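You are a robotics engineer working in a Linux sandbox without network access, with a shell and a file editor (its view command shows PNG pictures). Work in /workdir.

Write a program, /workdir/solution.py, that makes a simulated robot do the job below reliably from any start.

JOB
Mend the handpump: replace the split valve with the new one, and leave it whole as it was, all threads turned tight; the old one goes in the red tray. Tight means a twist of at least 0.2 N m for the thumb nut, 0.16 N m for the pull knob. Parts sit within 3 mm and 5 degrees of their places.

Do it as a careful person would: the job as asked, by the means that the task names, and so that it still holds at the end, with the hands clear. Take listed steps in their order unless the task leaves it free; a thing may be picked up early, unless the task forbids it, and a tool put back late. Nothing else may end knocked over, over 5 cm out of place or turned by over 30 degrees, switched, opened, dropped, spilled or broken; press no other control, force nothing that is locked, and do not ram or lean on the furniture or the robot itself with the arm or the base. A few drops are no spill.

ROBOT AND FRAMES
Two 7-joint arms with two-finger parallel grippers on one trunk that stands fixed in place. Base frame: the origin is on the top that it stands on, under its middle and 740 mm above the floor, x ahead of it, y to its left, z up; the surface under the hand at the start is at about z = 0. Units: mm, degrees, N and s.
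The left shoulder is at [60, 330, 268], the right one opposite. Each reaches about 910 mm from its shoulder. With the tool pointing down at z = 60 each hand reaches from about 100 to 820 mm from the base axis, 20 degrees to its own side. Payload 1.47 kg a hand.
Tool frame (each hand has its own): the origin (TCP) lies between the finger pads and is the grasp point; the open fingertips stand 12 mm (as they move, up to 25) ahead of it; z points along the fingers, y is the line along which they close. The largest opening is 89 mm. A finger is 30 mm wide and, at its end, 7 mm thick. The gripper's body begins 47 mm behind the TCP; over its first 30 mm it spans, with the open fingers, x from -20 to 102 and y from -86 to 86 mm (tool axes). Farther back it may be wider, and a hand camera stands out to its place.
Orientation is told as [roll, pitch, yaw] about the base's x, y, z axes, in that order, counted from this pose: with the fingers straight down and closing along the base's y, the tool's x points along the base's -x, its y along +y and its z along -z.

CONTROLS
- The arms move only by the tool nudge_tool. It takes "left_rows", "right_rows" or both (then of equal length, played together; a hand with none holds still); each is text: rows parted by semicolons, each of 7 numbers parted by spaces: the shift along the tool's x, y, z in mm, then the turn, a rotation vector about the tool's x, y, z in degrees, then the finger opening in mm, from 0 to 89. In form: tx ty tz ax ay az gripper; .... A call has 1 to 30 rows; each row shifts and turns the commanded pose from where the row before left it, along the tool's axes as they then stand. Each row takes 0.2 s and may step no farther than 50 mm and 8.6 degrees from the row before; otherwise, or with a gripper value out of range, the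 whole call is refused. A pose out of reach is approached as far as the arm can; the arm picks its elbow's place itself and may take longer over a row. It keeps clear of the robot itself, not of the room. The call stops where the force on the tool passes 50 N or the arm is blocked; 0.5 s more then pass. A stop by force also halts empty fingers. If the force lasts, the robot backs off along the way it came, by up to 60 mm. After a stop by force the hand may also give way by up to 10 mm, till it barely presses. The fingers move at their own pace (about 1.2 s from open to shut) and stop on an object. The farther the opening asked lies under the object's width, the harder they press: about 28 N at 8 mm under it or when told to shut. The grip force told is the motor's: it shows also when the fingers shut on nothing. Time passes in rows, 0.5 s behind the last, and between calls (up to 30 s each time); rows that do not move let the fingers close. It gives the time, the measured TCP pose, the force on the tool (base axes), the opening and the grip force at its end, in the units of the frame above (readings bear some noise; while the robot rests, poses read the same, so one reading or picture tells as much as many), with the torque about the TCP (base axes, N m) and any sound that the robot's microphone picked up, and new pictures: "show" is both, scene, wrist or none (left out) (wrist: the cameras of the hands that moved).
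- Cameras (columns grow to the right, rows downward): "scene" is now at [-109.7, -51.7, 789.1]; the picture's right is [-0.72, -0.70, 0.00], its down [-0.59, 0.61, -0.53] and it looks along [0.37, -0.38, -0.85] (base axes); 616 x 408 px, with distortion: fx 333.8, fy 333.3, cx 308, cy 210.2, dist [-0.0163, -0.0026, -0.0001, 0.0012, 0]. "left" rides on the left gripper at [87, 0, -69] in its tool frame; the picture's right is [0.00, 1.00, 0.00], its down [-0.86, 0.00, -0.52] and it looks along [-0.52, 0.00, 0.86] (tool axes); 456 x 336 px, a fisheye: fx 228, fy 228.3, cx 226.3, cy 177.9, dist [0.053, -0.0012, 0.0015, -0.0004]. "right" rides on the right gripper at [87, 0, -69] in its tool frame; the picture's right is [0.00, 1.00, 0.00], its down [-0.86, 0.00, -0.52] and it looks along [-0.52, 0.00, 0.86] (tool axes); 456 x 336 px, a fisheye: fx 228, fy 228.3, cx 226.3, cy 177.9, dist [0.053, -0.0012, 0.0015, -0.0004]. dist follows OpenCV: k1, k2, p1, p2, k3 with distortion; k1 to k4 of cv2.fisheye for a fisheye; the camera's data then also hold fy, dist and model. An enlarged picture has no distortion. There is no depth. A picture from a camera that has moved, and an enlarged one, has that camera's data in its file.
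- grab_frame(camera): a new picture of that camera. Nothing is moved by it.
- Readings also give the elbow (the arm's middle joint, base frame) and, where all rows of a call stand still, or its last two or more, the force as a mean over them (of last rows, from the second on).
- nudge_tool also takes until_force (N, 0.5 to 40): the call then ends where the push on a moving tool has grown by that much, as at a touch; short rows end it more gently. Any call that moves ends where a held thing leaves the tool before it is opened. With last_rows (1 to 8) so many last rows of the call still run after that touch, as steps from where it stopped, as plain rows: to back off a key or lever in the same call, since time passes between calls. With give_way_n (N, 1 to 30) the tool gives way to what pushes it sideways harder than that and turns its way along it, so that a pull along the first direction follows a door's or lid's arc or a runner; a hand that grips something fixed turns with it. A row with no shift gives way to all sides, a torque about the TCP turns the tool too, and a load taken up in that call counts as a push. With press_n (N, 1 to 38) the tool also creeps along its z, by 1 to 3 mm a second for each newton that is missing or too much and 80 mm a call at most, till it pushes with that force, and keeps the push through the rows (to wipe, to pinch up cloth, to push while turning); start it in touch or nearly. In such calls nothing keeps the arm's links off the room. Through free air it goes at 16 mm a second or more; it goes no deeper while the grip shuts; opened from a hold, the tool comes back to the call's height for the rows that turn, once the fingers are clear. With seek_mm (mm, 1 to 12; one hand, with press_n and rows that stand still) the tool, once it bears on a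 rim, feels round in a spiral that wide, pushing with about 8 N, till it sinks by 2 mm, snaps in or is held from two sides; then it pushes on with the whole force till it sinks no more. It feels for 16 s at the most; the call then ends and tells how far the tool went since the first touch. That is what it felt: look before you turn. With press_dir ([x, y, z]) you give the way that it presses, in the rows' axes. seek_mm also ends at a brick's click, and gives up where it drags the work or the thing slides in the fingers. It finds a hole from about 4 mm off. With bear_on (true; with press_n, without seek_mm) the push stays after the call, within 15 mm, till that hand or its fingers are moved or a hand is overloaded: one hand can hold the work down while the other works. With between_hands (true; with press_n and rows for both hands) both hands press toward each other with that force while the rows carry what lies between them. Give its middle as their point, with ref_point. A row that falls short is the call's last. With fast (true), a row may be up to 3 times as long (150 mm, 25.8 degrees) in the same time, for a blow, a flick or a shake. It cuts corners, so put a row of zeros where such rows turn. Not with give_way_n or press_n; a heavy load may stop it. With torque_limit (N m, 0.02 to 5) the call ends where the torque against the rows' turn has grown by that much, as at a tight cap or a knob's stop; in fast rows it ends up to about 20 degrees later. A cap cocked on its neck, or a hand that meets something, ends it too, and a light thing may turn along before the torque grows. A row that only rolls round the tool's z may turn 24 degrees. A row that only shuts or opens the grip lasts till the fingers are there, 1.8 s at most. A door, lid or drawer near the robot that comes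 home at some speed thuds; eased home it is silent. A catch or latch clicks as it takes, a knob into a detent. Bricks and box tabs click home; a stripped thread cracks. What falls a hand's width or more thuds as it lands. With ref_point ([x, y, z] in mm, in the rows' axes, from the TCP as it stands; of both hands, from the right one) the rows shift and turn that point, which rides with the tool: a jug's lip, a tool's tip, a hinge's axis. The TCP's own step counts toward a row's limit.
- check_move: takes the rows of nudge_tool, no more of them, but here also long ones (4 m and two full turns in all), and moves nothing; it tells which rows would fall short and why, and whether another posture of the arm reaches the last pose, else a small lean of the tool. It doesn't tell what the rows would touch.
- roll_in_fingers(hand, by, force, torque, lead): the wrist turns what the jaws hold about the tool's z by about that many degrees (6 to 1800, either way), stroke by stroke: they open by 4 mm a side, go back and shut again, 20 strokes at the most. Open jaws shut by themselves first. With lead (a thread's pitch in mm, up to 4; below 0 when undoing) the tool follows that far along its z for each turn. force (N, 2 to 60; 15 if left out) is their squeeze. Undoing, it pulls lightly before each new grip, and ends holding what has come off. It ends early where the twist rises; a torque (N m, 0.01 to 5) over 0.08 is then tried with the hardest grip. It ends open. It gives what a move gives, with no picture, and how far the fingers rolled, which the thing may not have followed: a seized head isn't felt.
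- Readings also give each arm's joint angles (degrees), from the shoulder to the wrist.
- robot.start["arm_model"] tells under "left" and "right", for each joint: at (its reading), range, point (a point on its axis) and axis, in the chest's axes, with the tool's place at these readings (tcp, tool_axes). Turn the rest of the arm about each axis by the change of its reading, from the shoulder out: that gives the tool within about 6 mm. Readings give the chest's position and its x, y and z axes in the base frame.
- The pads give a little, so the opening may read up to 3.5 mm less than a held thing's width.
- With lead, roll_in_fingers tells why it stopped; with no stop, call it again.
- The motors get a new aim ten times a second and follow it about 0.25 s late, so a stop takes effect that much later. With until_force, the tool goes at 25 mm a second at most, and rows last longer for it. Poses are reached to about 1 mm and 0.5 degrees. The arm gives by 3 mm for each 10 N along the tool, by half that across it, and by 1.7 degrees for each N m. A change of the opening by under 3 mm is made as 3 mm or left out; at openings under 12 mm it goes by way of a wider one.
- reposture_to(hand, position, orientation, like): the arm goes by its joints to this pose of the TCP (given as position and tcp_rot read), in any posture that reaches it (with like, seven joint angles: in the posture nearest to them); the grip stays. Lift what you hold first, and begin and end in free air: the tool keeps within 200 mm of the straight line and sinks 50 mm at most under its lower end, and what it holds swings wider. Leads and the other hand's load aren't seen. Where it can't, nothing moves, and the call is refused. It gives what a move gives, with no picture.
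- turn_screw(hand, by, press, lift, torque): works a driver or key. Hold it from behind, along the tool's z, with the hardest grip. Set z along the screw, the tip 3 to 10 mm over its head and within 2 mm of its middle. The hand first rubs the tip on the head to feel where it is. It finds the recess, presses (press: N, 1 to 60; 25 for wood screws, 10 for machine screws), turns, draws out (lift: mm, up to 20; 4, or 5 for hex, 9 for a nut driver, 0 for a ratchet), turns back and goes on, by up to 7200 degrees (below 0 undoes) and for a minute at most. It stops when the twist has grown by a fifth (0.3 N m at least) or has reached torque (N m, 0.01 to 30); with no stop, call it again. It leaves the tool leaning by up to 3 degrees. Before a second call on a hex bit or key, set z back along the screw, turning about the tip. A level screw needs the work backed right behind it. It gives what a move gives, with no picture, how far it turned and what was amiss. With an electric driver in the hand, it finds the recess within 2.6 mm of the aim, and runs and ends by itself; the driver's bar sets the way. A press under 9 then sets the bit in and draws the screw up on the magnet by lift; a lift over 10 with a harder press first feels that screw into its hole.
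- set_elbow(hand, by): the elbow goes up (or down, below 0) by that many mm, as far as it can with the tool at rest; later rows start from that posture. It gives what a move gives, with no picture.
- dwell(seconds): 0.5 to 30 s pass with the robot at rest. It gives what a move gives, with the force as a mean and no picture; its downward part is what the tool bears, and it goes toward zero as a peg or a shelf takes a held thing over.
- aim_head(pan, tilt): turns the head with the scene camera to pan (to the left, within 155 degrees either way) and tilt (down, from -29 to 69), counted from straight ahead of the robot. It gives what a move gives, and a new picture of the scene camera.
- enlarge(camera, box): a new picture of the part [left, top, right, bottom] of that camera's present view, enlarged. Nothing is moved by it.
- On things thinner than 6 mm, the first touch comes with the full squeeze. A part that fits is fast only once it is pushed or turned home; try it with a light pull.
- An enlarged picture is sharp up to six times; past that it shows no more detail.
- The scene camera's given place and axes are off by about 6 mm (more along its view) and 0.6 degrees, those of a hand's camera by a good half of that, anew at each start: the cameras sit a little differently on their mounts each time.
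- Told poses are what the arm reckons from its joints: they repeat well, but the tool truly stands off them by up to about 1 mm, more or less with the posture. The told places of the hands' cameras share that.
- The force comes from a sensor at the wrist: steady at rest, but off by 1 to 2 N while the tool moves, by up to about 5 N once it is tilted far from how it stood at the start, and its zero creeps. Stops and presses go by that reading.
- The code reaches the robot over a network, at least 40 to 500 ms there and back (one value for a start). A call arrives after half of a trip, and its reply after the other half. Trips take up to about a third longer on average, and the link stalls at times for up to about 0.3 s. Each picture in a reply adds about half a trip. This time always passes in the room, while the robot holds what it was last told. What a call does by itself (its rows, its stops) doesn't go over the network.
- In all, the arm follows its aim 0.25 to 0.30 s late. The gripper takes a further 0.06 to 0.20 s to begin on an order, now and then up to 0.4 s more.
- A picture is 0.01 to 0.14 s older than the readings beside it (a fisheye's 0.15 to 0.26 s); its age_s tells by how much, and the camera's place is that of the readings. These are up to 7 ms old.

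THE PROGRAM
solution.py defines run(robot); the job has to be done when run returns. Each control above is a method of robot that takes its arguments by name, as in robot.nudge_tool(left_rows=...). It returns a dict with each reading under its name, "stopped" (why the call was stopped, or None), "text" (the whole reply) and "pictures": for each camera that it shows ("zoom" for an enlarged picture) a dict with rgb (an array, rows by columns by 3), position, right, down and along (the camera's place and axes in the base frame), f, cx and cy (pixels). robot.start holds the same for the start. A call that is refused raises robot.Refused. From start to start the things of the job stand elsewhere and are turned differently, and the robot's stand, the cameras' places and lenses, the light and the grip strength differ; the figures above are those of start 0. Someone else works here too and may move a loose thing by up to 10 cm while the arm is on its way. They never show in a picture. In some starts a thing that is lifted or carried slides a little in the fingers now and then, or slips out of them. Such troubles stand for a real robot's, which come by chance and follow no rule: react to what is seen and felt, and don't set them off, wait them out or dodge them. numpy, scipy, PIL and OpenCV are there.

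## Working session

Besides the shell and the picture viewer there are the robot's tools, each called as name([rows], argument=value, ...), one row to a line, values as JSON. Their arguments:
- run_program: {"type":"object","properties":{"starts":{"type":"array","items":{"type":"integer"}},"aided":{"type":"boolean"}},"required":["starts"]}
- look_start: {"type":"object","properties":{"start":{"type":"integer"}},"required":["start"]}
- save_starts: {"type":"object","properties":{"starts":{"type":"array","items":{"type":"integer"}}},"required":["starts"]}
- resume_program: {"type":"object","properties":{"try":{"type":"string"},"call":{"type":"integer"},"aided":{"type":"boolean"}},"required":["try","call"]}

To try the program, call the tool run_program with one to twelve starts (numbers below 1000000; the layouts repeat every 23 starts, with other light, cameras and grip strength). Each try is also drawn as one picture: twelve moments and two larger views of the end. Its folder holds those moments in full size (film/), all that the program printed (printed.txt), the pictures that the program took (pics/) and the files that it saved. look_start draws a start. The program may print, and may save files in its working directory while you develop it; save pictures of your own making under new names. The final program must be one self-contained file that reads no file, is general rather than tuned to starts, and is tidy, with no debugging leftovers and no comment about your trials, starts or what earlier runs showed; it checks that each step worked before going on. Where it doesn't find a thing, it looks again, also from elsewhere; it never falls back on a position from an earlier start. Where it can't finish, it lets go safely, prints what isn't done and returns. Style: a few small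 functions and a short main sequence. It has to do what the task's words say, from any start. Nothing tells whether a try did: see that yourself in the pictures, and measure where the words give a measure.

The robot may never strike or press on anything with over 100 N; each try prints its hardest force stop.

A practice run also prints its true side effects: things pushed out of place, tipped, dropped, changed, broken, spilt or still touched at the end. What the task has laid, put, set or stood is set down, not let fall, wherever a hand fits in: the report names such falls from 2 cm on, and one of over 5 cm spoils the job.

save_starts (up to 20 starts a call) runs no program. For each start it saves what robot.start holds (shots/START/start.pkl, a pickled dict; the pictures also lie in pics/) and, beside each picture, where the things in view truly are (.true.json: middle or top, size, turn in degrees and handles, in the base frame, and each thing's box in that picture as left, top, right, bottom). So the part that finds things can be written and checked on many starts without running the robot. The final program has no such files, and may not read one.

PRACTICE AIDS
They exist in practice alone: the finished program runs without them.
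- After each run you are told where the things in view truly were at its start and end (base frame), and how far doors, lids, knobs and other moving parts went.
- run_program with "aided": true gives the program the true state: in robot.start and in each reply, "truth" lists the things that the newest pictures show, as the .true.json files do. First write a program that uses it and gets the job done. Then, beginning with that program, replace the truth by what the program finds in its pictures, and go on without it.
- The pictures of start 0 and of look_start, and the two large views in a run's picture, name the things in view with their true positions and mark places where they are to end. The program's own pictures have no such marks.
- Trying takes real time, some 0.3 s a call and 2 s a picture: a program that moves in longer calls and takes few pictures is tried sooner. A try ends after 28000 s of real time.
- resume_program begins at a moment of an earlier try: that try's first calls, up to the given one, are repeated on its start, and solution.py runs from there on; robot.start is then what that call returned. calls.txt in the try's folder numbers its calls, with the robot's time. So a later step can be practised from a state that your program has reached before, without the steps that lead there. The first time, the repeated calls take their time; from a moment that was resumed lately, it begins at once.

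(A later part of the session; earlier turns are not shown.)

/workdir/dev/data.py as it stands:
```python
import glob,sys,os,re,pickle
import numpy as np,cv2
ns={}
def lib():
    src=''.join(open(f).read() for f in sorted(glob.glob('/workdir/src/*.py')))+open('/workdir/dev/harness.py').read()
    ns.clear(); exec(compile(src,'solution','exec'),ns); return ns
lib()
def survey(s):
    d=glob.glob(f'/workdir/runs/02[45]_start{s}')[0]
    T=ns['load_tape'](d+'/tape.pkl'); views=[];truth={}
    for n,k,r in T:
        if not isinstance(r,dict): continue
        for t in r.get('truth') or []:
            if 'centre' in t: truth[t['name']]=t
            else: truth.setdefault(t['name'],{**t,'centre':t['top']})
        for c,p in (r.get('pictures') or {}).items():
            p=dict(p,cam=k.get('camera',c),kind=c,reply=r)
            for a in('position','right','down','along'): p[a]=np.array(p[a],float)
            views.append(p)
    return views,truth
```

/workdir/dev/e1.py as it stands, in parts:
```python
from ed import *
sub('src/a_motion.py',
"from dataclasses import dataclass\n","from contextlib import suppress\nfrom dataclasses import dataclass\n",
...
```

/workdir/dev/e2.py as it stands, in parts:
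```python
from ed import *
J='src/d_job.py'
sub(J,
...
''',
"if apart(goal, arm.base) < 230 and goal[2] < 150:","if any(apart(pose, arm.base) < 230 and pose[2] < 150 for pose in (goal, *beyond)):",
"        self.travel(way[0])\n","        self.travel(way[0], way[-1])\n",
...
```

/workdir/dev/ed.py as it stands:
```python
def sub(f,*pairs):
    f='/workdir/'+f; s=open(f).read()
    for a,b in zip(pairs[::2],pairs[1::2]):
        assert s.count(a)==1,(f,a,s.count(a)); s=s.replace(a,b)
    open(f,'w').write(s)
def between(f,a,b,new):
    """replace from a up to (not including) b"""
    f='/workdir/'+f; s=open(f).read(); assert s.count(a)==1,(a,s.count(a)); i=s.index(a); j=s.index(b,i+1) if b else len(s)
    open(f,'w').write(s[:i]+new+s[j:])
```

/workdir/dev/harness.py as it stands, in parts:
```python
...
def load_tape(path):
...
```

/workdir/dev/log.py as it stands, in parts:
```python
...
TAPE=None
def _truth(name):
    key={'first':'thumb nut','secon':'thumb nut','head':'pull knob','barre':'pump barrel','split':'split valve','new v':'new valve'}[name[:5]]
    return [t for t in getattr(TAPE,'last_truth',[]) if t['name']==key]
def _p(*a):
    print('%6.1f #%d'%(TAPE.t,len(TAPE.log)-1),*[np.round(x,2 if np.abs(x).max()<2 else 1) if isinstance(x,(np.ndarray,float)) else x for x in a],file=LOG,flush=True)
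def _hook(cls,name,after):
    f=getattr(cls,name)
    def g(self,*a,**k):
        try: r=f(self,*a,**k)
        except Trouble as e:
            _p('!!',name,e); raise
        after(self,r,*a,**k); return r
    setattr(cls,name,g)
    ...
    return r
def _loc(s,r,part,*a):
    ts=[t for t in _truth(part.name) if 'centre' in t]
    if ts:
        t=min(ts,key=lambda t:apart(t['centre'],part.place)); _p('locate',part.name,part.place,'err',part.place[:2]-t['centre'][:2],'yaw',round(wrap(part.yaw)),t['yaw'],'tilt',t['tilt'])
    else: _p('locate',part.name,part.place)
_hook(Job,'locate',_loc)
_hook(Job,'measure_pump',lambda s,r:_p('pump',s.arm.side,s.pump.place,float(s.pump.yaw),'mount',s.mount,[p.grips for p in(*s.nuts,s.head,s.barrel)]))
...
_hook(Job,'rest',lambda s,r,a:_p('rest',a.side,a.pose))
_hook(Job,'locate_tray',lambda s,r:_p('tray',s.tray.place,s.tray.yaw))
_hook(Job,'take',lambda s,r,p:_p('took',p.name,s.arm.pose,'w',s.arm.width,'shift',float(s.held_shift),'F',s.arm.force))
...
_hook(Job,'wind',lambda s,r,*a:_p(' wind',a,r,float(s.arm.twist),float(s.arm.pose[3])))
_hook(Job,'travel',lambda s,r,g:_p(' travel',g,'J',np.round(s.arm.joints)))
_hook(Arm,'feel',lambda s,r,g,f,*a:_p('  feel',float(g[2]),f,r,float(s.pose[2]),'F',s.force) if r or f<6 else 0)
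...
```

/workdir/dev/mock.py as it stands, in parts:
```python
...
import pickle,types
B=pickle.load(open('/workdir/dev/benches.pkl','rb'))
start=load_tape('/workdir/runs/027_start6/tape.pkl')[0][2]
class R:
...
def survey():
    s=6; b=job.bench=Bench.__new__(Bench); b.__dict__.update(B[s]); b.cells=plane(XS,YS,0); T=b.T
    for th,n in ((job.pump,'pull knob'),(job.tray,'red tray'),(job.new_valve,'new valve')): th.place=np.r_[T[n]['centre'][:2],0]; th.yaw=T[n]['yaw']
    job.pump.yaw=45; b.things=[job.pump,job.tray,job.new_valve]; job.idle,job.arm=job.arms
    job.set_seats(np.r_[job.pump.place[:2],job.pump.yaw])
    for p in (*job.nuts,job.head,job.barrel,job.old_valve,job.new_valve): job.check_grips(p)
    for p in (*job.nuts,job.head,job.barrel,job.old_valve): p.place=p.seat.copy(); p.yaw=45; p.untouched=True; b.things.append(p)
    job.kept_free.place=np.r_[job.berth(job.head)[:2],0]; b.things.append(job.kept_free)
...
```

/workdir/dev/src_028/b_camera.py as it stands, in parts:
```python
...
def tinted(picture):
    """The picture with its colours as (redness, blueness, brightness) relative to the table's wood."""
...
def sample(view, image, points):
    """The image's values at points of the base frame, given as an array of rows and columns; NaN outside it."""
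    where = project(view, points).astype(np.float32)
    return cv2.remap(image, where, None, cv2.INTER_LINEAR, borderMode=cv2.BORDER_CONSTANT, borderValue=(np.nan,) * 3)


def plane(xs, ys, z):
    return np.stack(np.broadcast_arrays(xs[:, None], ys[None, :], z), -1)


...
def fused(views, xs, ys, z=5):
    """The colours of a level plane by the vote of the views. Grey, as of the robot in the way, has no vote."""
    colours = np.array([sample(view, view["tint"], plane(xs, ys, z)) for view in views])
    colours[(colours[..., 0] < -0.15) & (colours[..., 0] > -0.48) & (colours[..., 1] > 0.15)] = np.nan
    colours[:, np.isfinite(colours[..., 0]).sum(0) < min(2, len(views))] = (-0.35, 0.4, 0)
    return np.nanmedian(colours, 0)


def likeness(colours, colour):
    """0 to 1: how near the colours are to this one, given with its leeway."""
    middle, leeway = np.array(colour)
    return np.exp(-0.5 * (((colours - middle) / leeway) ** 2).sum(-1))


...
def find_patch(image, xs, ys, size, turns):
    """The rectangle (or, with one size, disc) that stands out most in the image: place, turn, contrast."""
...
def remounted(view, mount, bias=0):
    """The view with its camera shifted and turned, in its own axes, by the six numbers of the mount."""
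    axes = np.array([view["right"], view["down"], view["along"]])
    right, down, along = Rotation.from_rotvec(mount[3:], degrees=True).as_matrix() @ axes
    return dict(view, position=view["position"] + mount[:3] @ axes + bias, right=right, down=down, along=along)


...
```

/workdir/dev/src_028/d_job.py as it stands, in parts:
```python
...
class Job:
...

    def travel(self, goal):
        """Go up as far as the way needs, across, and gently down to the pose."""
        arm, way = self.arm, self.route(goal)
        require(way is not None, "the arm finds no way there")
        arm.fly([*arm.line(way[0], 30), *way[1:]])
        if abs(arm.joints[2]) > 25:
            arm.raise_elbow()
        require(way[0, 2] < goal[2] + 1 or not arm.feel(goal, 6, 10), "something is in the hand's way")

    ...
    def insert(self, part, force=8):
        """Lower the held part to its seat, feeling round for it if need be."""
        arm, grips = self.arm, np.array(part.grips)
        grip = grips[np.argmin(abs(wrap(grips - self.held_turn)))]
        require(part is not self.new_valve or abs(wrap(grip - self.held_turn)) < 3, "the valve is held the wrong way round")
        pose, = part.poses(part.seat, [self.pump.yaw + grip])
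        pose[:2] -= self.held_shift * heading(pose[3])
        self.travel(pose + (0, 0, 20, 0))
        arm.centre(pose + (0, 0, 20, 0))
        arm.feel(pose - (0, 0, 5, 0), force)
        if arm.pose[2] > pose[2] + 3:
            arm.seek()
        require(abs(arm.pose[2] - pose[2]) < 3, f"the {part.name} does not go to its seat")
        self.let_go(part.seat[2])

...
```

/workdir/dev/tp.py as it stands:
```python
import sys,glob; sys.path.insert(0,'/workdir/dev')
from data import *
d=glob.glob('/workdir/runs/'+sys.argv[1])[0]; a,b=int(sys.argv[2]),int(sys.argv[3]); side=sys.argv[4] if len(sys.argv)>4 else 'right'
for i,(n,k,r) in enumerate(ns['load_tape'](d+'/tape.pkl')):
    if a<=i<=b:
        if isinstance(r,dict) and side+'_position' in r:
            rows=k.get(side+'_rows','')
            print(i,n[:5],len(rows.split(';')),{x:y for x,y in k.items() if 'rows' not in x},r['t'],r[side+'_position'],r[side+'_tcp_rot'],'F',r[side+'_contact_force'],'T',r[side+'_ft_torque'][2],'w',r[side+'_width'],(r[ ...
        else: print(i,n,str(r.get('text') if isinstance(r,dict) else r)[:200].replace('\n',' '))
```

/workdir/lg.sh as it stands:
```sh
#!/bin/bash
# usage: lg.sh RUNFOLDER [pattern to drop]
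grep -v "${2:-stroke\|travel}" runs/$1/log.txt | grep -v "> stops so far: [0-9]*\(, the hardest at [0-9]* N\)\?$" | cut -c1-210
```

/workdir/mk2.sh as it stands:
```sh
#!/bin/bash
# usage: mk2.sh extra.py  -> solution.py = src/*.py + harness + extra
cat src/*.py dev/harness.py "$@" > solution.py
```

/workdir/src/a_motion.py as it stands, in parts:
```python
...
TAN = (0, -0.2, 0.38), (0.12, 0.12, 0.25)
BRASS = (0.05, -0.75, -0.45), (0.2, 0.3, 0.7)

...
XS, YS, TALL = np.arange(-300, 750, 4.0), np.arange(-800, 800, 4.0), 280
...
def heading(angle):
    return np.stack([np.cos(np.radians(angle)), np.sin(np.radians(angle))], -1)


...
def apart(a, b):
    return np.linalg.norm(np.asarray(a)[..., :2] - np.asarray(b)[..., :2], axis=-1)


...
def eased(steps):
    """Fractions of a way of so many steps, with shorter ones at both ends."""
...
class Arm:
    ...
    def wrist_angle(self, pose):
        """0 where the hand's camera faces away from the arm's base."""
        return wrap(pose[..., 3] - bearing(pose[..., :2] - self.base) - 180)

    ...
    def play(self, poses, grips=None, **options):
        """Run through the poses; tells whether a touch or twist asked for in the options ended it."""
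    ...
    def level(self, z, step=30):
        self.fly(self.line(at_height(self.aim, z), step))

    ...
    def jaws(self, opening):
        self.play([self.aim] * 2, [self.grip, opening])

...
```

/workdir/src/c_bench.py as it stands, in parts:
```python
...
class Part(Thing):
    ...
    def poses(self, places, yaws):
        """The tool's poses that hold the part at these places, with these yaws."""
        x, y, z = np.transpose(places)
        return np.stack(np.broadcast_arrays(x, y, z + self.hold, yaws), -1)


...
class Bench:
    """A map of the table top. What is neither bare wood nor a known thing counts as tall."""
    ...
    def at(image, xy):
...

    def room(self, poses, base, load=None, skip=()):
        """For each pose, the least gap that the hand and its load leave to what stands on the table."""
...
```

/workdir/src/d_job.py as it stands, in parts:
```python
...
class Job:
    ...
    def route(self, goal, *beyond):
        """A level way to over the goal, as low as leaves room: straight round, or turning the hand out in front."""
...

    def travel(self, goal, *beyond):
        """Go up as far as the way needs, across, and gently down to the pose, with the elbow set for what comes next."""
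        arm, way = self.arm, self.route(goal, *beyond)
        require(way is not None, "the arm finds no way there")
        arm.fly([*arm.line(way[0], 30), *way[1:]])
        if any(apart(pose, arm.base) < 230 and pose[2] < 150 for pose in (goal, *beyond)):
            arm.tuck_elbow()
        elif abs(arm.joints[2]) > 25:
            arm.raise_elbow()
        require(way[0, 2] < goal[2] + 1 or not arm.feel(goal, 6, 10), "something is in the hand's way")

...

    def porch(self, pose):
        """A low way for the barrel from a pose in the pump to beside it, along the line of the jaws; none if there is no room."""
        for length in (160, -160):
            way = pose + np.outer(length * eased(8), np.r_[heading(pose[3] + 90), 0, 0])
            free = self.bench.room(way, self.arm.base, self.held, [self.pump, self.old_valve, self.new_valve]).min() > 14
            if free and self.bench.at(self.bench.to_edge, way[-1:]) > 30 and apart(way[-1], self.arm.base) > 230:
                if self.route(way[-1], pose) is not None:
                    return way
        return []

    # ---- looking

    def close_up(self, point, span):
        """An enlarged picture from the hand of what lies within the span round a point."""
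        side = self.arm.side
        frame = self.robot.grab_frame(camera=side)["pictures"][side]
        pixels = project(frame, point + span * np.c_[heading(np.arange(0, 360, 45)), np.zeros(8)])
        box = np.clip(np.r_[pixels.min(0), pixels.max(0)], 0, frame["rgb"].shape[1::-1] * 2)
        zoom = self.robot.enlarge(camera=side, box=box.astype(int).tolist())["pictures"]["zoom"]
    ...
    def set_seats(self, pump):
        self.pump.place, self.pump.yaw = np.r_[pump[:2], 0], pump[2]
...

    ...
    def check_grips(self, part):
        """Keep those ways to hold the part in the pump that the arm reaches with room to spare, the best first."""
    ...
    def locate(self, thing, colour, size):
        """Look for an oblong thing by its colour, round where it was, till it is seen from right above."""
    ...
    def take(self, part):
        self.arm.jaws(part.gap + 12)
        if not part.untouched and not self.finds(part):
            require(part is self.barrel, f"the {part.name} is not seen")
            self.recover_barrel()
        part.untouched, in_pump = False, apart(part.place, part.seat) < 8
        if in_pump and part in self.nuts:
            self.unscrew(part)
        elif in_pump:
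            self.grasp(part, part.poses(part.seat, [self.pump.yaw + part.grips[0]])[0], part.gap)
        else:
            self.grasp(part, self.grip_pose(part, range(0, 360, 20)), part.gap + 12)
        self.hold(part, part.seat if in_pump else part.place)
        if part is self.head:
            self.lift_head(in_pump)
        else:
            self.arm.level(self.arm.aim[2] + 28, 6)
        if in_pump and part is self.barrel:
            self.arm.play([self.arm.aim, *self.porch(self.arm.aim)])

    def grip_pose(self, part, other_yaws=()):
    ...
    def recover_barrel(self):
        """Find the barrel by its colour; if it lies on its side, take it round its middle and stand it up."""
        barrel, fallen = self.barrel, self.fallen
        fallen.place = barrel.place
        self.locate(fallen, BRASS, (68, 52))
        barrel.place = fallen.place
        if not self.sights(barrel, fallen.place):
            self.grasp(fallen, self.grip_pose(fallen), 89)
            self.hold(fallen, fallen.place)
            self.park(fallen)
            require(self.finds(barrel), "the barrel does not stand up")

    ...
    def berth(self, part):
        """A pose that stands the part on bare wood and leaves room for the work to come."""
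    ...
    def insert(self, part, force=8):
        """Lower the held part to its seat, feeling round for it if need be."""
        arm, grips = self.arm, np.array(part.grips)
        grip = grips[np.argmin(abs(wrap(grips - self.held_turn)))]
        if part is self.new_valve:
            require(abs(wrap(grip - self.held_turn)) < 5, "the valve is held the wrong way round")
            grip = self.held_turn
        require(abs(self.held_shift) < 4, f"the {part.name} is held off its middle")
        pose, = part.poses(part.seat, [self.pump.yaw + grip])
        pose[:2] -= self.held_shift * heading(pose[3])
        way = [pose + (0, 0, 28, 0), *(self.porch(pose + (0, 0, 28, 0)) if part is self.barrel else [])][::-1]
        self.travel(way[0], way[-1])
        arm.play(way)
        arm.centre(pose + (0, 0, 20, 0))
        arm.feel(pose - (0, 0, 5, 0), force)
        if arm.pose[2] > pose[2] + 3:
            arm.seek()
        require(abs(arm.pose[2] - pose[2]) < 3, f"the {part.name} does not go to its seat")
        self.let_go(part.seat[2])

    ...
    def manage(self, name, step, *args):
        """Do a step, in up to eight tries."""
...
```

```bash
cd /workdir; cat > dev/x2.py <<'E'
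def restore(robot,folder,side,pump,mount,places):
    """a Job as it was in an earlier try"""
    job=Job(robot); T=load_tape('/workdir/runs/'+folder+'/tape.pkl')
    job.views=[tinted(list(r['pictures'].values())[0]) for n,k,r in T[:40] if n in('grab_frame','aim_head')][:10]
    job.look_round=lambda:0; job.rest=lambda a:0; job.finds=lambda p:1
    def mp():
        job.mount=np.array(mount); job.set_seats(np.array(pump))
        for part in (*job.nuts,job.head,job.barrel,job.old_valve,job.new_valve): job.check_grips(part)
        for part in (*job.nuts,job.head,job.barrel,job.old_valve):
            part.place=part.seat.copy(); part.yaw=pump[2]; part.untouched=True; job.bench.things.append(part)
    job.measure_pump=mp; job.survey(); del job.finds
    for part,p in zip((*job.nuts,job.head),places): part.place=np.r_[p,0.]; part.untouched=False
    job.kept_free.place=job.head.place
    return job
def drop(job,h,v=0):
    arm=job.arm; pose=job.berth(job.barrel); job.travel(pose+(0,0,h,0))
    d=np.r_[v*heading(pose[3]),0,0]
    arm.play([arm.aim+d*k for k in (1,2,3,3)],[41.5,62,62,62]); arm.jaws(41.5)
    r=TAPE.aim_head(pan=-25,tilt=60); _p('DROPPED',[(t['centre'],t['tilt'],t['yaw']) for t in _truth('barrel') if 'centre' in t])
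def _run(robot):
    job=restore(robot,'028_start23','right',[176.7,-205.1,-45.],[2.7,.6,-.2,-.1,.2,.1],[(528.9,-320.4),(564.6,-151.9),(446,-209)])
    b=job.barrel
    print(job.manage('take',job.take,b))
    for h,v in ((40,8),(60,12),(40,15)):
        drop(job,h,v)
        print(job.manage('take again',job.shift,b,lambda p:0))
    print(job.manage('insert',job.shift,b,job.insert))
E
python3 - <<'E'
import sys; sys.path.insert(0,'/workdir/dev')
from ed import *
sub('dev/log.py',"def _loc(s,r,part,*a):\n","def _loc(s,r,part,*a):\n    if not r: return _p('not seen',part.name,a[0])\n",
"_hook(Job,'locate',_loc)","_hook(Job,'sights',_loc)",
"_hook(Job,'locate_tray',lambda s,r:_p('tray',s.tray.place,s.tray.yaw))","_hook(Job,'locate',lambda s,r,t,*a:_p('patch',t.name,t.place,t.yaw,[(x['centre'],x['yaw'],x.get('tilt')) for x in getattr(TAPE,'last_truth',[]) if x['name']==('red tray' if t is s.tray else 'pump barrel') and 'centre' in x]))\n_hook(Job,'porch',lambda s,r,p:_p('porch',r[-1] if len(r) else None))\n_hook(Job,'stand_up',lambda s,r,p:_p('stood up',p))\n_hook(Arm,'tip',lambda s,r,p:_p(' tip',p,s.pose,s.lean,'J',np.round(s.joints)))\n_hook(Arm,'tuck_elbow',lambda s,r:_p(' tuck',np.round(s.joints)))",
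"lambda s,r,g:_p(' travel'","lambda s,r,g,*a:_p(' travel'")
E
./mk2.sh dev/log.py dev/x2.py; python3 dev/tp.py 028_start23 262 268
```

```text
262 nudge 16 {'until_force': 4} 612.4 [443.8, -211.4, 167.2] [0.0, 0.0, -135.1] F [0.3, 0.4, -7.4] T 0.0 w 39.5 stopped in row 14 (right hand): the force on the tool changed by as mu
263 nudge 7 {'until_force': 4} 614.2 [444.0, -211.3, 167.1] [0.0, 0.0, -135.1] F [0.4, 0.5, -7.6] T 0.0 w 39.5 stopped in row 5 (right hand): the force on the tool changed by as muc
264 nudge 2 {} 615.9 [444.3, -211.2, 167.3] [0.0, 0.1, -134.6] F [0.6, 0.5, 0.3] T 0.0 w 59.5 
265 nudge 6 {} 618.0 [444.1, -210.7, 217.8] [0.1, 0.1, -134.6] F [0.5, 0.5, 0.5] T 0.0 w 59.5 
266 nudge 2 {} 619.5 [444.0, -210.7, 217.3] [0.0, 0.0, -134.6] F [0.2, 0.4, 0.4] T 0.0 w 69.5 
267 nudge 7 {} 621.8 [444.0, -211.7, 267.0] [0.0, 0.0, -134.6] F [0.4, 0.5, 0.2] T 0.0 w 69.5 
268 nudge 2 {} 623.5 [444.1, -211.6, 267.4] [0.0, 0.0, -134.6] F [0.7, 0.5, 0.2] T -0.01 w 79.5 
```

resume_program(try="028_start23", call=265, aided=true)

```text
start 23: the program ran to its end; ended at 1335 s after 429 calls; force stops 0; side effects: none; picture: runs/036_start23/film.png
truly, at the start (base frame, mm): new valve middle [251.0, -476.0, 10.0], turned -101.0 degrees; pump barrel middle [177.0, -205.0, 62.0], turned -45.0 degrees; pump plunger middle [177.0, -205.0, 115.0], turned -45.0 degrees; spout head middle [161.0, -220.0, 111.0], turned -45.0 degrees; red gasket middle [177.0, -205.0, 136.0], turned -45.0 degrees; guide plate middle [177.0, -205.0, 151.0], turned -45.0 degrees; thumb nut middle [140.0, -168.0, 155.0], turned -45.0 degrees; thumb nut middle [214.0, -242.0, 155.0], turned -45.0 degrees; pull knob middle [177.0, -205.0, 197.0], turned -45.0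 degrees; red tray top [403.0, -403.0, 4.0], turned -45.0 degrees; leaflet middle [224.0, 45.0, 133.0], turned -41.0 degrees; red tray middle [403.0, -403.0, 12.0], turned -45.0 degrees
truly, at the end (base frame, mm): new valve middle [250.0, -485.0, 10.0], turned -99.0 degrees; pump barrel middle [177.0, -205.0, 62.0], turned -5.0 degrees; pump plunger middle [448.0, -208.0, 72.0], turned -44.0 degrees; spout head middle [432.0, -224.0, 23.0], turned -45.0 degrees; red gasket middle [448.0, -209.0, 48.0], turned -45.0 degrees; guide plate middle [447.0, -209.0, 62.0], turned -44.0 degrees; thumb nut middle [564.0, -152.0, 8.0], turned -127.0 degrees; thumb nut middle [528.0, -321.0, 8.0], turned 15.0 degrees; pull knob middle [447.0, -209.0, 154.0], turned -44.0 degrees; split valve middle [177.0, -205.0, 34.0], turned -45.0 degrees; red tray top [403.0, -403.0, 4.0], turned -45.0 degrees; leaflet middle [224.0, 45.0, 133.0], turned -41.0 degrees; red tray middle [403.0, -403.0, 12.0], turned -45.0 degrees
truly, parts that move: red side table right leaf turns from 0 (shut) to 90 (open) degrees: -0 at the start, -0 to -0 on the way, -0 at the end
True
True
True
True
True
sim 1334 real 636 calls 430
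```

```bash
cd /workdir; ./lg.sh 036_start23 "stroke\|bears\|rings\|feel " | cut -c1-190
```

```text
 636.4 #25  tuck [ 76. -65. -13. 144. -12. 100. -34.]
 645.1 #26  travel [ 176.7 -205.1  134.   -78. ] J [ 68. -72. -24. 177. -24.  75. -36.]
 656.7 #33 porch None
 657.8 #34 took barrel [ 176.4 -205.5  132.2  -78. ] w 52.0 shift -0.55 F [ 0.4  0.3 -2.4]
 670.9 #38  travel [ 312. -296.  116.  180.] J [ 38. -41. -34. 167. -28.  52.  29.]
 675.7 #41 DROPPED [([277.0, -450.0, 25.0], 90, -103.0)]
 688.0 #49  travel [ 288.4 -296.1  146.   188.4] J [ 14. -47.  -6. 168.  -5.  58.   4.]
 688.0 #51 not seen barrel [ 288.4 -296.1    0. ]
 692.8 #54  travel [ 288.4 -296.1  340.   188.4] J [ 14. -49.  -3. 137.  -2.  92.   4.]
 706.0 #59  travel [ 176.7 -205.1  174.   -78. ] J [ 50. -70.  -3. 172.  -3.  77. -52.]
 706.0 #61 not seen barrel [ 196.6 -213.     0. ]
 711.8 #64  travel [ 288.4 -296.1  340.   288.4] J [ 50. -55. -23. 136. -18.  96. -74.]
 719.5 #70  tuck [ 48. -62.  -9. 142.  -8. 100.  35.]
 728.2 #71  travel [ 211.5 -251.1  146.   187.5] J [ 43. -71. -16. 176. -16.  75.  34.]
 728.2 #73 not seen barrel [ 211.5 -251.1    0. ]
 736.0 #76  travel [ 288.4 -296.1  340.    88.4] J [ 12. -49.  -2. 137.  -1.  91. 102.]
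 751.8 #81  travel [ 176.7 -205.1  174.   -78. ] J [ 77. -76. -26. 171. -25.  84. -29.]
 751.8 #83 not seen barrel [ 182.2 -228.3    0. ]
 758.4 #86  travel [ 288.4 -296.1  260.   188.4] J [ 45. -58. -25. 151. -21.  85.  24.]
 763.9 #91  travel [ 272.9 -451.4  260.   150.3] J [-13. -49. -12. 150.  -9.  79.  10.]
 763.9 #92 patch fallen barrel [ 274.1 -440.9    0. ] 150 [([277.0, -450.0, 25.0], -103.0, 90)]
 772.3 #96  travel [ 274.1 -440.9  146.   152.6] J [-13. -45. -15. 166. -12.  58.  10.]
 772.3 #98 not seen barrel [ 274.1 -440.9    0. ]
 781.4 #103  travel [ 274.1 -440.9   70.   150. ] J [-14. -30. -17. 173. -14.  37.  12.]
 798.8 #112  travel [ 648. -224.   90.  270.] J [ 13.  33.  -3.  95.   2.  52. -81.]
 811.2 #122  tip 65 [ 648.7 -224.    90.9  -89.8] [ 0.2 65.1] J [ -25.   48.   20.   90.   53.   70. -131.]
 839.8 #137  tip 0 [ 649.1 -273.   141.2  -89.9] [ 0.3 -0.2] J [  4.  28.   2.  94.  -1.  58. -84.]
 839.8 #137 stood up [ 648. -224.   40.  270.]
 844.0 #140  travel [ 648.2 -223.7  146.   190.2] J [18. 29. -9. 91.  5. 60. -3.]
 844.0 #142 locate barrel [ 647.5 -226.6    0. ] err [-0.53 -0.62] yaw -45 46.0 tilt 180
 852.5 #147  travel [ 647.5 -226.6  106.  -192. ] J [ 22.  32. -14.  94.   9.  54.  16.]
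 860.7 #151 took barrel [ 647.7 -226.9  104.   168.1] w 52.0 shift 0.2 F [ 0.8  0.3 -2.3]
 864.0 #154  travel [ 648. -224.  136.  180.] J [ 20.  30. -12.  92.   7.  58.   6.]
 868.8 #157 DROPPED [([602.0, -292.0, 26.0], 90, -23.0)]
 880.2 #164  travel [ 611.6 -223.9  146.   190.9] J [ 20.  22. -10. 102.   5.  56.  -3.]
 880.2 #166 not seen barrel [ 611.6 -223.9    0. ]
 885.0 #169  travel [ 611.6 -223.9  340.   190.9] J [ 19.  18. -10.  76.   3.  86.  -2.]
 897.7 #175  travel [ 616.6 -272.5  146.   185.9] J [ 18.  22. -14. 102.   6.  56.  -4.]
 897.7 #177 not seen barrel [ 616.6 -272.5    0. ]
 905.5 #180  travel [ 611.6 -223.9  340.   290.9] J [  10.   18.    1.   76.   -0.   86. -100.]
 920.0 #186  travel [ 469.6 -195.8  146.   198.1] J [ 16.  -1.   3. 133.   0.  48.  -0.]
 920.0 #188 not seen barrel [ 469.6 -195.8    0. ]
 927.8 #191  travel [ 611.6 -223.9  340.    90.9] J [16. 18. -7. 76.  2. 86. 99.]
 942.2 #197  travel [ 651.4 -294.1  146.   183.5] J [ 2. 28.  2. 93. -1. 59.  1.]
 942.2 #199 not seen barrel [ 651.4 -294.1    0. ]
 947.3 #202  travel [ 611.6 -223.9  260.   190.9] J [ 6. 17.  6. 90. -2. 73.  2.]
 950.8 #206  travel [ 593.6 -295.4  260.   183.7] J [ 1. 12.  2. 97. -0. 71.  0.]
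 950.8 #207 patch fallen barrel [ 592.7 -290.5    0. ] 95 [([602.0, -292.0, 26.0], -23.0, 90)]
 959.0 #211  travel [ 592.7 -290.5  146.   184.2] J [  2.  17.   2. 109.  -1.  54.   0.]
 959.0 #213 not seen barrel [ 592.7 -290.5    0. ]
 970.7 #218  travel [ 592.7 -290.5   70.    95. ] J [ 12.  24.  -8. 112.   5.  44.  86.]
 996.1 #229  travel [ 648. -224.   90.  270.] J [  0.  34.  12.  95.  -8.  52. -75.]
1008.1 #239  tip 65 [ 648.4 -224.3   89.6  -89.3] [ 0.8 65.2] J [ -39.   54.   40.   92.   38.   61. -124.]
1036.5 #254  tip 0 [ 649.3 -274.1  146.1  -89.7] [0.  0.2] J [-11.  29.  20.  93. -11.  60. -78.]
1036.5 #254 stood up [ 648. -224.   40.  270.]
1041.0 #257  travel [ 648.3 -224.1  146.   190.2] J [ 5. 29.  7. 91. -4. 60.  2.]
1041.0 #259 locate barrel [ 648. -228.    0.] err [-0.96 -1.04] yaw -45 -104.0 tilt 180
1049.6 #264  travel [ 648. -228.  106. -192.] J [ 7. 32.  3. 94. -2. 54. 23.]
1061.4 #271 took barrel [ 648.6 -227.9  104.3  167.9] w 52.0 shift -0.09 F [ 0.5  0.  -2.5]
1064.1 #274  travel [ 648. -224.  116.  180.] J [ 6. 31.  5. 94. -3. 56. 12.]
1069.1 #277 DROPPED [([548.0, -221.0, 26.0], 90, -93.0)]
1079.9 #284  travel [ 602.6 -224.3  146.   191. ] J [  5.  20.   7. 104.  -3.  55.   2.]
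1079.9 #286 not seen barrel [ 602.6 -224.3    0. ]
1084.8 #289  travel [ 602.6 -224.3  340.   191. ] J [ 5. 16.  7. 79. -2. 85.  1.]
1097.3 #295  travel [ 543.1 -219.1  146.   192.9] J [  6.  10.   8. 118.  -2.  51.   1.]
1097.3 #297 not seen barrel [ 543.1 -219.1    0. ]
1104.9 #300  travel [ 602.6 -224.3  340.   291. ] J [  0.  16.  13.  78.  -4.  86. -98.]
1119.8 #306  travel [ 563.5 -213.7  146.   193. ] J [  7.  14.   6. 114.  -2.  52.   1.]
1119.8 #308 not seen barrel [ 563.5 -213.7    0. ]
1127.4 #311  travel [ 602.6 -224.3  340.    91. ] J [ 13.  16.  -2.  79.   1.  86. 100.]
1142.2 #317  travel [ 563.7 -234.4  146.   190.7] J [  6.  13.   5. 115.  -1.  52.   1.]
1142.2 #319 not seen barrel [ 563.7 -234.4    0. ]
1147.0 #322  travel [ 602.6 -224.3  260.   191. ] J [ 7. 15.  5. 92. -2. 72.  1.]
1150.3 #326  travel [ 538.2 -220.2  260.   192.9] J [  7.   3.   6. 108.  -0.  69.   0.]
1150.3 #327 patch fallen barrel [ 542.3 -221.4    0. ] 175 [([548.0, -221.0, 26.0], -93.0, 90)]
1158.6 #331  travel [ 542.3 -221.4  146.   192.7] J [  7.  10.   6. 119.  -1.  51.   1.]
1158.6 #333 not seen barrel [ 542.3 -221.4    0. ]
1168.7 #338  travel [ 542.3 -221.4   70.   175. ] J [  9.  18.   4. 122.  -2.  40.  19.]
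1192.9 #348  travel [ 648. -200.   90.  270.] J [  3.  34.  12.  93.  -8.  53. -72.]
1205.7 #358  tip 65 [ 647.6 -198.6   89.8  -90.5] [-0.2 65.2] J [ -38.   54.   41.   94.   39.   58. -123.]
1233.4 #373  tip 0 [ 647.1 -249.9  143.   -90.4] [0.2 0.2] J [ -8.  29.  19.  94. -11.  59. -75.]
1233.4 #373 stood up [ 648. -200.   40.  270.]
1237.7 #376  travel [ 647.9 -199.4  146.   192.5] J [ 7. 30.  7. 91. -4. 60.  2.]
1237.7 #378 locate barrel [ 653.4 -198.     0. ] err [-0.55 -1.02] yaw -45 -6.0 tilt 0
1246.2 #383  travel [ 653.4 -198.   106.  -192. ] J [10. 34.  3. 91. -2. 55. 25.]
1259.6 #390 took barrel [ 653.  -197.8  103.5  168.1] w 51.5 shift 0.53 F [ 0.2  0.4 -2.3]
1264.0 #394  travel [ 648. -200.   91.  180.] J [ 9. 34.  5. 93. -3. 53. 14.]
1269.3 #396 let go barrel [ 648.4 -200.1   77.  -179.9] dz 1.0 w 51.5 F [ 0.1  0.4 -2. ] phi -12
1278.0 #402  travel [ 647.9 -200.1  146.   192.5] J [ 7. 30.  7. 90. -4. 60.  3.]
1278.0 #404 locate barrel [ 648.6 -200.6    0. ] err [-0.43 -0.6 ] yaw -33 6.0 tilt 0
1286.6 #409  travel [ 648.6 -200.6  106.  -540.1] J [ 9. 33.  5. 93. -3. 55. 14.]
1299.3 #416 took barrel [ 648.7 -200.7  104.4  179.7] w 51.5 shift 0.13 F [ 0.3  0.2 -2.7]
1299.3 #416 porch None
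1308.3 #419  tuck [ 52. -58.  -2. 135.  -2. 103.  63.]
1318.9 #420  travel [ 176.8 -205.1  132.  -192. ] J [ 50. -69.  -5. 179.  -5.  70.  63.]
1330.9 #427 let go barrel [ 177.5 -205.4  104.2  168.2] dz 0.2 w 51.5 F [ 0.2  0.4 -2.4] phi -58
```

```bash
cd /workdir/dev; cat > c18.py <<'E'
from data import *
globals().update(ns)
import pickle,types
B=pickle.load(open('/workdir/dev/benches.pkl','rb'))
start=load_tape('/workdir/runs/027_start6/tape.pkl')[0][2]
for s in range(23):
    job=Job(types.SimpleNamespace(start=start)); b=job.bench=Bench.__new__(Bench); b.__dict__.update(B[s]); b.cells=plane(XS,YS,0); T=b.T
    for th,n in ((job.pump,'pull knob'),(job.tray,'red tray'),(job.new_valve,'new valve')): th.place=np.r_[T[n]['centre'][:2],0]; th.yaw=T[n]['yaw']
    job.pump.yaw=T['guide plate']['yaw']
    b.things=[job.pump,job.tray,job.new_valve]
    job.idle=max(job.arms,key=lambda arm:min(apart(t.place,arm.base) for t in b.things)); job.arm,=(a for a in job.arms if a is not job.idle)
    job.set_seats(np.r_[job.pump.place[:2],job.pump.yaw]); job.route=lambda *a:1
    for p in (*job.nuts,job.head,job.barrel,job.old_valve,job.new_valve): job.check_grips(p)
    job.arm.pose=np.r_[job.new_valve.place,0]; job.head.place=job.head.seat; hb=job.berth(job.head); job.head.place=np.r_[hb[:2],0]
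    out=[]
    for g in (33,-33,147,-147):
        pose=job.barrel.poses(job.barrel.seat+(0,0,28),[job.pump.yaw+g])[0]
        for L in (150,-150):
            way=pose+np.outer(L*eased(8),np.r_[heading(pose[3]+90),0,0])
            r0=b.room(way,job.arm.base,job.barrel,[job.pump,job.new_valve]).min(); b.things.append(job.head); r1=b.room(way,job.arm.base,job.barrel,[job.pump,job.new_valve]).min(); b.things.pop()
            e=b.at(b.to_edge,way[-1:])[0]
            if apart(way[-1],job.arm.base)>230 and apart(way[-1],(0,0))>150 and abs(job.arm.wrist_angle(pose))<140 and r0>0: out.append((g,'*'*(g in job.barrel.grips),L,round(r0),round(r1),round(e)))
    print(s,job.barrel.grips,' '.join(str(o).replace("'","") for o in out))
E
python3 c18.py
```

```text
0 [-33, -147, 33, 147] 
1 [147, -147] 
2 [-33, 33, -147] (-33, *, 150, 37, 37, 64)
3 [-147, 147, -33] (-33, *, 150, 29, 29, 79) (147, *, -150, 66, 66, 79) (-147, *, 150, 55, -20, 85)
4 [-147, -33, 147] 
5 [-33, -147, 33, 147] 
6 [-147, 147, -33] (-147, *, 150, 71, -25, 82)
7 [-33, -147, 33, 147] 
8 [-147, 147, -33] 
9 [-147, -33, 33, 147] 
10 [-147, -33, 147] 
11 [-147, 147, -33] (-33, *, 150, 11, 11, 80) (147, *, -150, 36, 36, 80) (-147, *, 150, 58, -20, 84)
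12 [-33, 33, -147] (-33, *, 150, 37, 37, 82)
13 [33, -33] (33, *, -150, 35, 13, 58) (-33, *, -150, 60, -19, 80) (147, , 150, 60, -19, 80)
14 [-33, 147, -147] 
15 [-147, 147, -33] (-147, *, 150, 87, 87, 91)
16 [-147, -33, 147] 
17 [-147, 147, -33] 
18 [33, -33] (33, *, -150, 32, -19, 49) (-33, *, -150, 59, 25, 87) (147, , 150, 59, 2, 87)
19 [-147, 147, -33] (-147, *, 150, 103, 103, 82)
20 [33, -33] (33, *, -150, 41, 41, 74) (-33, *, -150, 75, 18, 57) (147, , 150, 75, 18, 57)
21 [-33, 33, -147] (33, *, 150, 10, 10, 82) (-33, *, 150, 51, 51, 82) (-147, *, -150, 10, 10, 82)
22 [33, -33] (33, *, -150, 76, 40, 8) (-33, *, -150, 122, -25, 81) (147, , 150, 122, -25, 81)
```

```bash
cd /workdir/dev; cat > e3.py <<'E'
from ed import *
J='src/d_job.py'
between(J,'    def porch(','    # ---- looking','')
sub(J,'''        if in_pump and part is self.barrel:
            self.arm.play([self.arm.aim, *self.porch(self.arm.aim)])
''','',
"self.arm.level(self.arm.aim[2] + 28, 6)","self.arm.level(self.arm.aim[2] + 15, 4)",
'''        way = [pose + (0, 0, 28, 0), *(self.porch(pose + (0, 0, 28, 0)) if part is self.barrel else [])][::-1]
        self.travel(way[0], way[-1])
        arm.play(way)
''','''        self.travel(pose + (0, 0, 20, 0))
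''',
'''    def travel(self, goal, *beyond):
        """Go up as far as the way needs, across, and gently down to the pose, with the elbow set for what comes next."""
        arm, way = self.arm, self.route(goal, *beyond)
''','''    def travel(self, goal):
        """Go up as far as the way needs, across, and gently down to the pose."""
        arm, way = self.arm, self.route(goal)
''',"if any(apart(pose, arm.base) < 230 and pose[2] < 150 for pose in (goal, *beyond)):","if apart(goal, arm.base) < 230 and goal[2] < 150:")
sub('dev/log.py',"_hook(Job,'porch',lambda s,r,p:_p('porch',r[-1] if len(r) else None))\n","")
E
python3 e3.py; cat > c19.py <<'E'
from data import *
globals().update(ns)
ims=[]
for d,mount in (('036_start23',[2.7,.6,-.2,-.1,.2,.1]),('028_start26',[0]*6)):
    T=load_tape('/workdir/runs/'+d+'/tape.pkl')
    for i,(n,k,r) in enumerate(T):
        if n!='grab_frame' or not isinstance(r,dict): continue
        b=[t for t in r.get('truth') or [] if t['name']=='pump barrel' and 'centre' in t]
        if not b or abs(b[0]['tilt']-90)>20: continue
        b=b[0]; c=np.array(b['centre']); v=remounted(tinted(list(r['pictures'].values())[0]),np.array(mount))
        side=k['camera']; tcp=np.array(r[side+'_position'])
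        if apart(tcp,c)>(25 if '036' in d else 140) or tcp[2]<140: continue
        xs,ys=np.add.outer(c[:2],np.arange(-80,80,2.0)); F=fused([v],xs,ys,26); L=likeness(F,BRASS)
        L2=np.clip((-F[...,1]-.15)/.25,0,1)*(abs(F[...,0])<.35)
        res=[]
        for im in (L,L2):
            p,yaw,con=find_patch(im,xs,ys,(68,52),range(0,180,5)); res.append((np.round(p-c[:2]),round((yaw-b['yaw'])%180-90),round(float(con),2)))
        print(d,i,round(tcp[2]),round(float(apart(v['position'],c))),res)
        rgb=np.nan_to_num(sample(v,v['rgb'].astype(np.float32),plane(xs,ys,26)))
        ims.append(cv2.resize(np.vstack([np.clip(rgb*1.5,0,255),np.dstack([L*255]*3),np.dstack([L2*255]*3)]).astype(np.uint8),None,fx=2,fy=2))
cv2.imwrite('/workdir/view/a.png',np.hstack(ims[:9])[...,::-1])
E
python3 c19.py
```

```text
Traceback (most recent call last):
  File "/workdir/dev/c19.py", line 11, in <module>
    side=k['camera']; tcp=np.array(r[side+'_position'])
                                   ~^^^^^^^^^^^^^^^^^^
KeyError: 'right_position'
```

View /workdir/view/a.png

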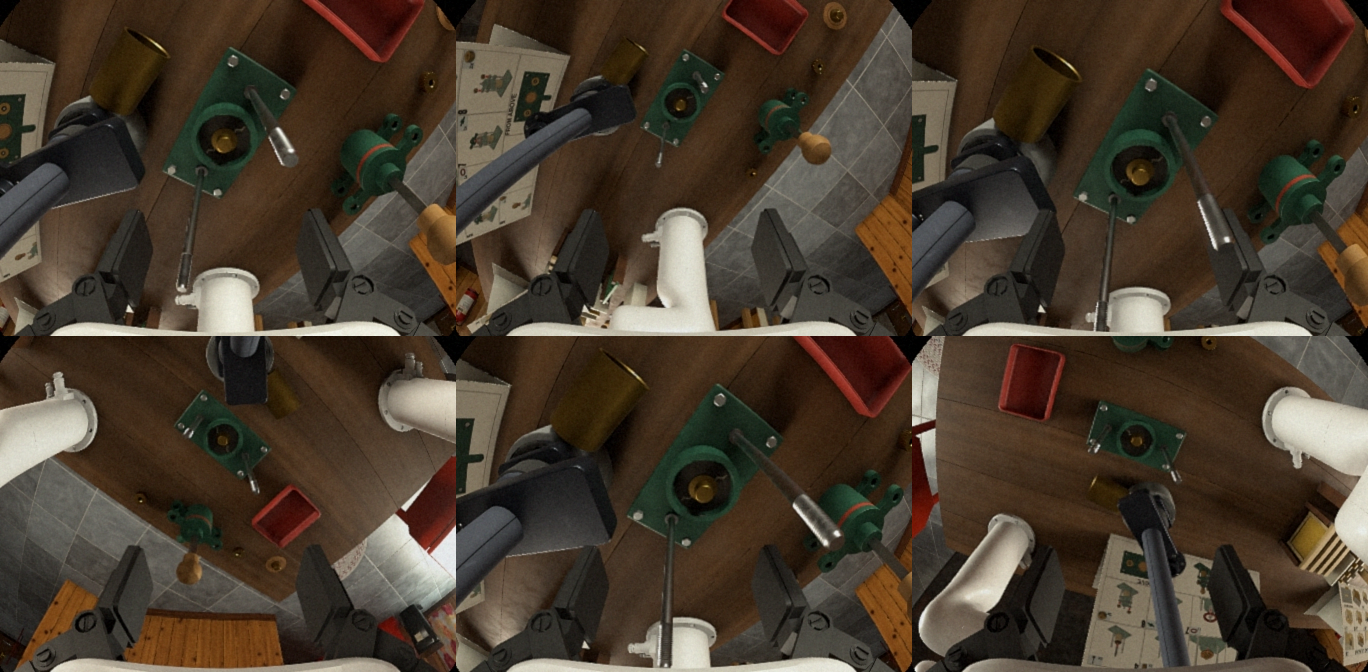

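```bash
cd /workdir/dev; sed -i "s/side=k\['camera'\]; tcp=np.array(r\[side+'_position'\])/tcp=np.array([q for _,_,q in T[:i] if isinstance(q,dict) and 'right_position' in q][-1]['right_position'])/" c19.py; python3 c19.py
```

```text
036_start23 92 260 83 [(array([-2.,  8.]), -17, 0.42), (array([ 1., -2.]), 3, 0.56)]
036_start23 97 146 80 [(array([ -3., -11.]), 33, 0.46), (array([-1., -2.]), 3, 0.74)]
036_start23 176 144 104 [(array([-10.,  -2.]), 33, 0.28), (array([-2., -4.]), 3, 0.75)]
036_start23 207 260 78 [(array([-8.,  1.]), 28, 0.31), (array([ 1., -0.]), 3, 0.77)]
036_start23 212 146 77 [(array([-10.,  -0.]), 33, 0.3), (array([-1., -2.]), 3, 0.77)]
036_start23 296 147 81 [(array([-10.,  -1.]), 3, 0.65), (array([-3., -0.]), -2, 0.81)]
036_start23 307 145 103 [(array([-13.,  -0.]), 3, 0.65), (array([-17.,   0.]), 3, 0.79)]
036_start23 318 146 100 [(array([-11.,   0.]), 3, 0.64), (array([-17.,   1.]), 3, 0.78)]
036_start23 327 260 77 [(array([-5., -0.]), -2, 0.67), (array([-4.,  0.]), -2, 0.87)]
036_start23 332 147 80 [(array([-10.,  -1.]), 3, 0.65), (array([-6., -0.]), -2, 0.81)]
028_start26 282 174 94 [(array([-7., -0.]), 0, 0.69), (array([-6.,  1.]), 0, 0.85)]
028_start26 287 339 95 [(array([-6.,  2.]), 0, 0.69), (array([-5.,  2.]), 0, 0.89)]
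028_start26 293 147 93 [(array([-10.,  -2.]), 0, 0.64), (array([-9., -1.]), 0, 0.8)]
028_start26 298 341 88 [(array([ 0., -3.]), 0, 0.54), (array([ 0., -4.]), 0, 0.76)]
028_start26 304 145 67 [(array([-7.,  0.]), 0, 0.69), (array([-6.,  0.]), 0, 0.87)]
028_start26 309 339 199 [(array([8., 5.]), 0, 0.63), (array([8., 4.]), 0, 0.84)]
028_start26 315 146 120 [(array([-10.,  -2.]), 0, 0.65), (array([-10.,  -2.]), 0, 0.82)]
028_start26 324 146 120 [(array([-8., -1.]), 0, 0.65), (array([-8., -0.]), 0, 0.81)]
028_start26 329 340 119 [(array([-6.,  2.]), 0, 0.67), (array([-5.,  3.]), 0, 0.86)]
028_start26 335 145 94 [(array([-9., -2.]), 0, 0.62), (array([-8., -1.]), 0, 0.8)]
028_start26 340 339 90 [(array([-0., -3.]), 0, 0.56), (array([-0., -3.]), 0, 0.76)]
028_start26 346 146 80 [(array([-6., -1.]), 0, 0.74), (array([-5., -1.]), 0, 0.91)]
028_start26 351 340 220 [(array([7., 4.]), 0, 0.63), (array([8., 4.]), 0, 0.83)]
028_start26 357 147 120 [(array([-10.,  -2.]), 0, 0.66), (array([-8., -1.]), 0, 0.82)]
028_start26 366 146 119 [(array([-10.,  -1.]), 0, 0.65), (array([-8., -0.]), 0, 0.83)]
028_start26 371 341 119 [(array([-6.,  2.]), 0, 0.69), (array([-5.,  2.]), 0, 0.86)]
028_start26 377 145 94 [(array([-9., -2.]), 0, 0.62), (array([-9., -1.]), 0, 0.8)]
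028_start26 382 339 90 [(array([-0., -4.]), 0, 0.55), (array([-0., -4.]), 0, 0.76)]
028_start26 388 146 67 [(array([-6.,  0.]), 0, 0.7), (array([-6.,  0.]), 0, 0.86)]
028_start26 393 340 220 [(array([8., 4.]), -5, 0.63), (array([8., 4.]), 0, 0.84)]
028_start26 399 146 122 [(array([-10.,  -2.]), 0, 0.64), (array([-10.,  -2.]), 0, 0.82)]
```

View /workdir/view/a.png

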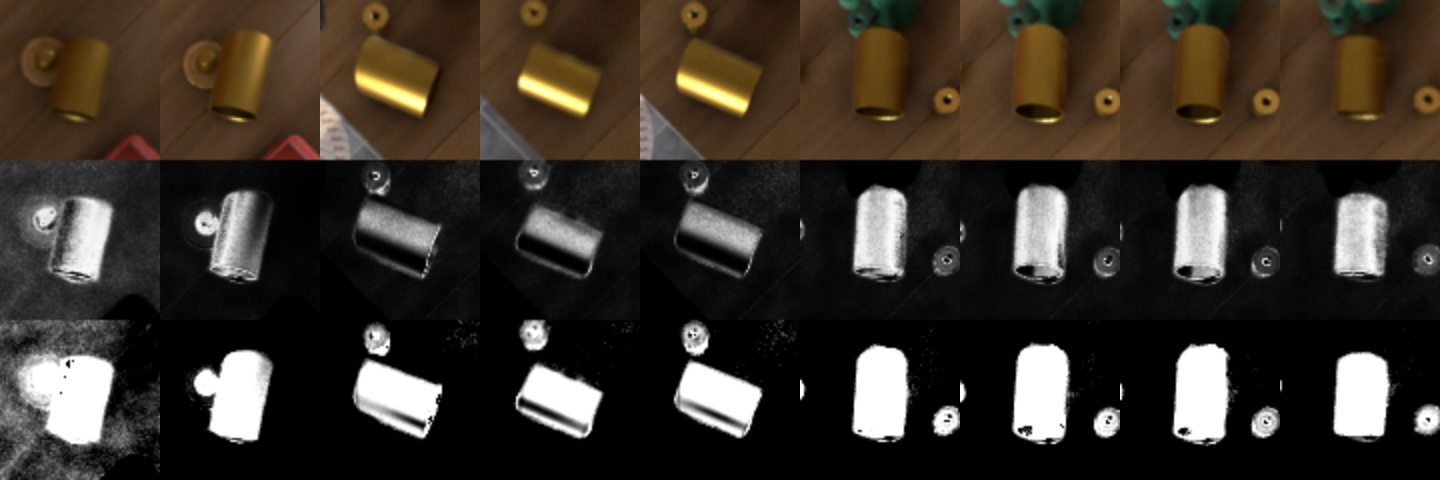

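```bash
cd /workdir/dev; python3 - <<'E'
from ed import *
sub('src/a_motion.py',"BRASS = (0.05, -0.75, -0.45), (0.2, 0.3, 0.7)","BRASS = (0, -0.7, 0), (0.25, 0.3, 4)")
sub('src/d_job.py',"self.locate(fallen, BRASS, (68, 52))","self.locate(fallen, BRASS, (78, 52))")
E
sed -i 's/(68,52)/(78,52)/' c19.py; python3 c19.py | head -14 | cut -c1-75; python3 mock.py; cd ..; ./mk2.sh dev/log.py
```

```text
036_start23 92 260 83 [(array([ 1., 12.]), -2, 0.37), (array([-2., -1.]), -
036_start23 97 146 80 [(array([-5., -1.]), 3, 0.55), (array([-5., -1.]), 3,
036_start23 176 144 104 [(array([-2., -6.]), 3, 0.55), (array([-2., -5.]), 
036_start23 207 260 78 [(array([ 1., -2.]), 3, 0.54), (array([ 1., -2.]), 3
036_start23 212 146 77 [(array([-1., -4.]), 3, 0.56), (array([-1., -4.]), 3
036_start23 296 147 81 [(array([-9., -0.]), -2, 0.72), (array([-7., -0.]), 
036_start23 307 145 103 [(array([-11.,   0.]), -2, 0.72), (array([-10.,   0
036_start23 318 146 100 [(array([-10.,   1.]), -2, 0.72), (array([-8.,  1.]
036_start23 327 260 77 [(array([-6.,  0.]), -2, 0.72), (array([-5.,  1.]), 
036_start23 332 147 80 [(array([-9., -0.]), -2, 0.73), (array([-8., -0.]), 
028_start26 282 174 94 [(array([-7.,  0.]), 0, 0.72), (array([-6.,  1.]), 0
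028_start26 287 339 95 [(array([-5.,  3.]), 0, 0.67), (array([-4.,  2.]), 0
028_start26 293 147 93 [(array([-9., -2.]), 0, 0.69), (array([-7.,  0.]), 0
028_start26 298 341 88 [(array([-2., -2.]), -10, 0.55), (array([-2., -4.]),
The pump is mended.
465 {'first thumb nut': 147.0, 'second thumb nut': 147.0}
```

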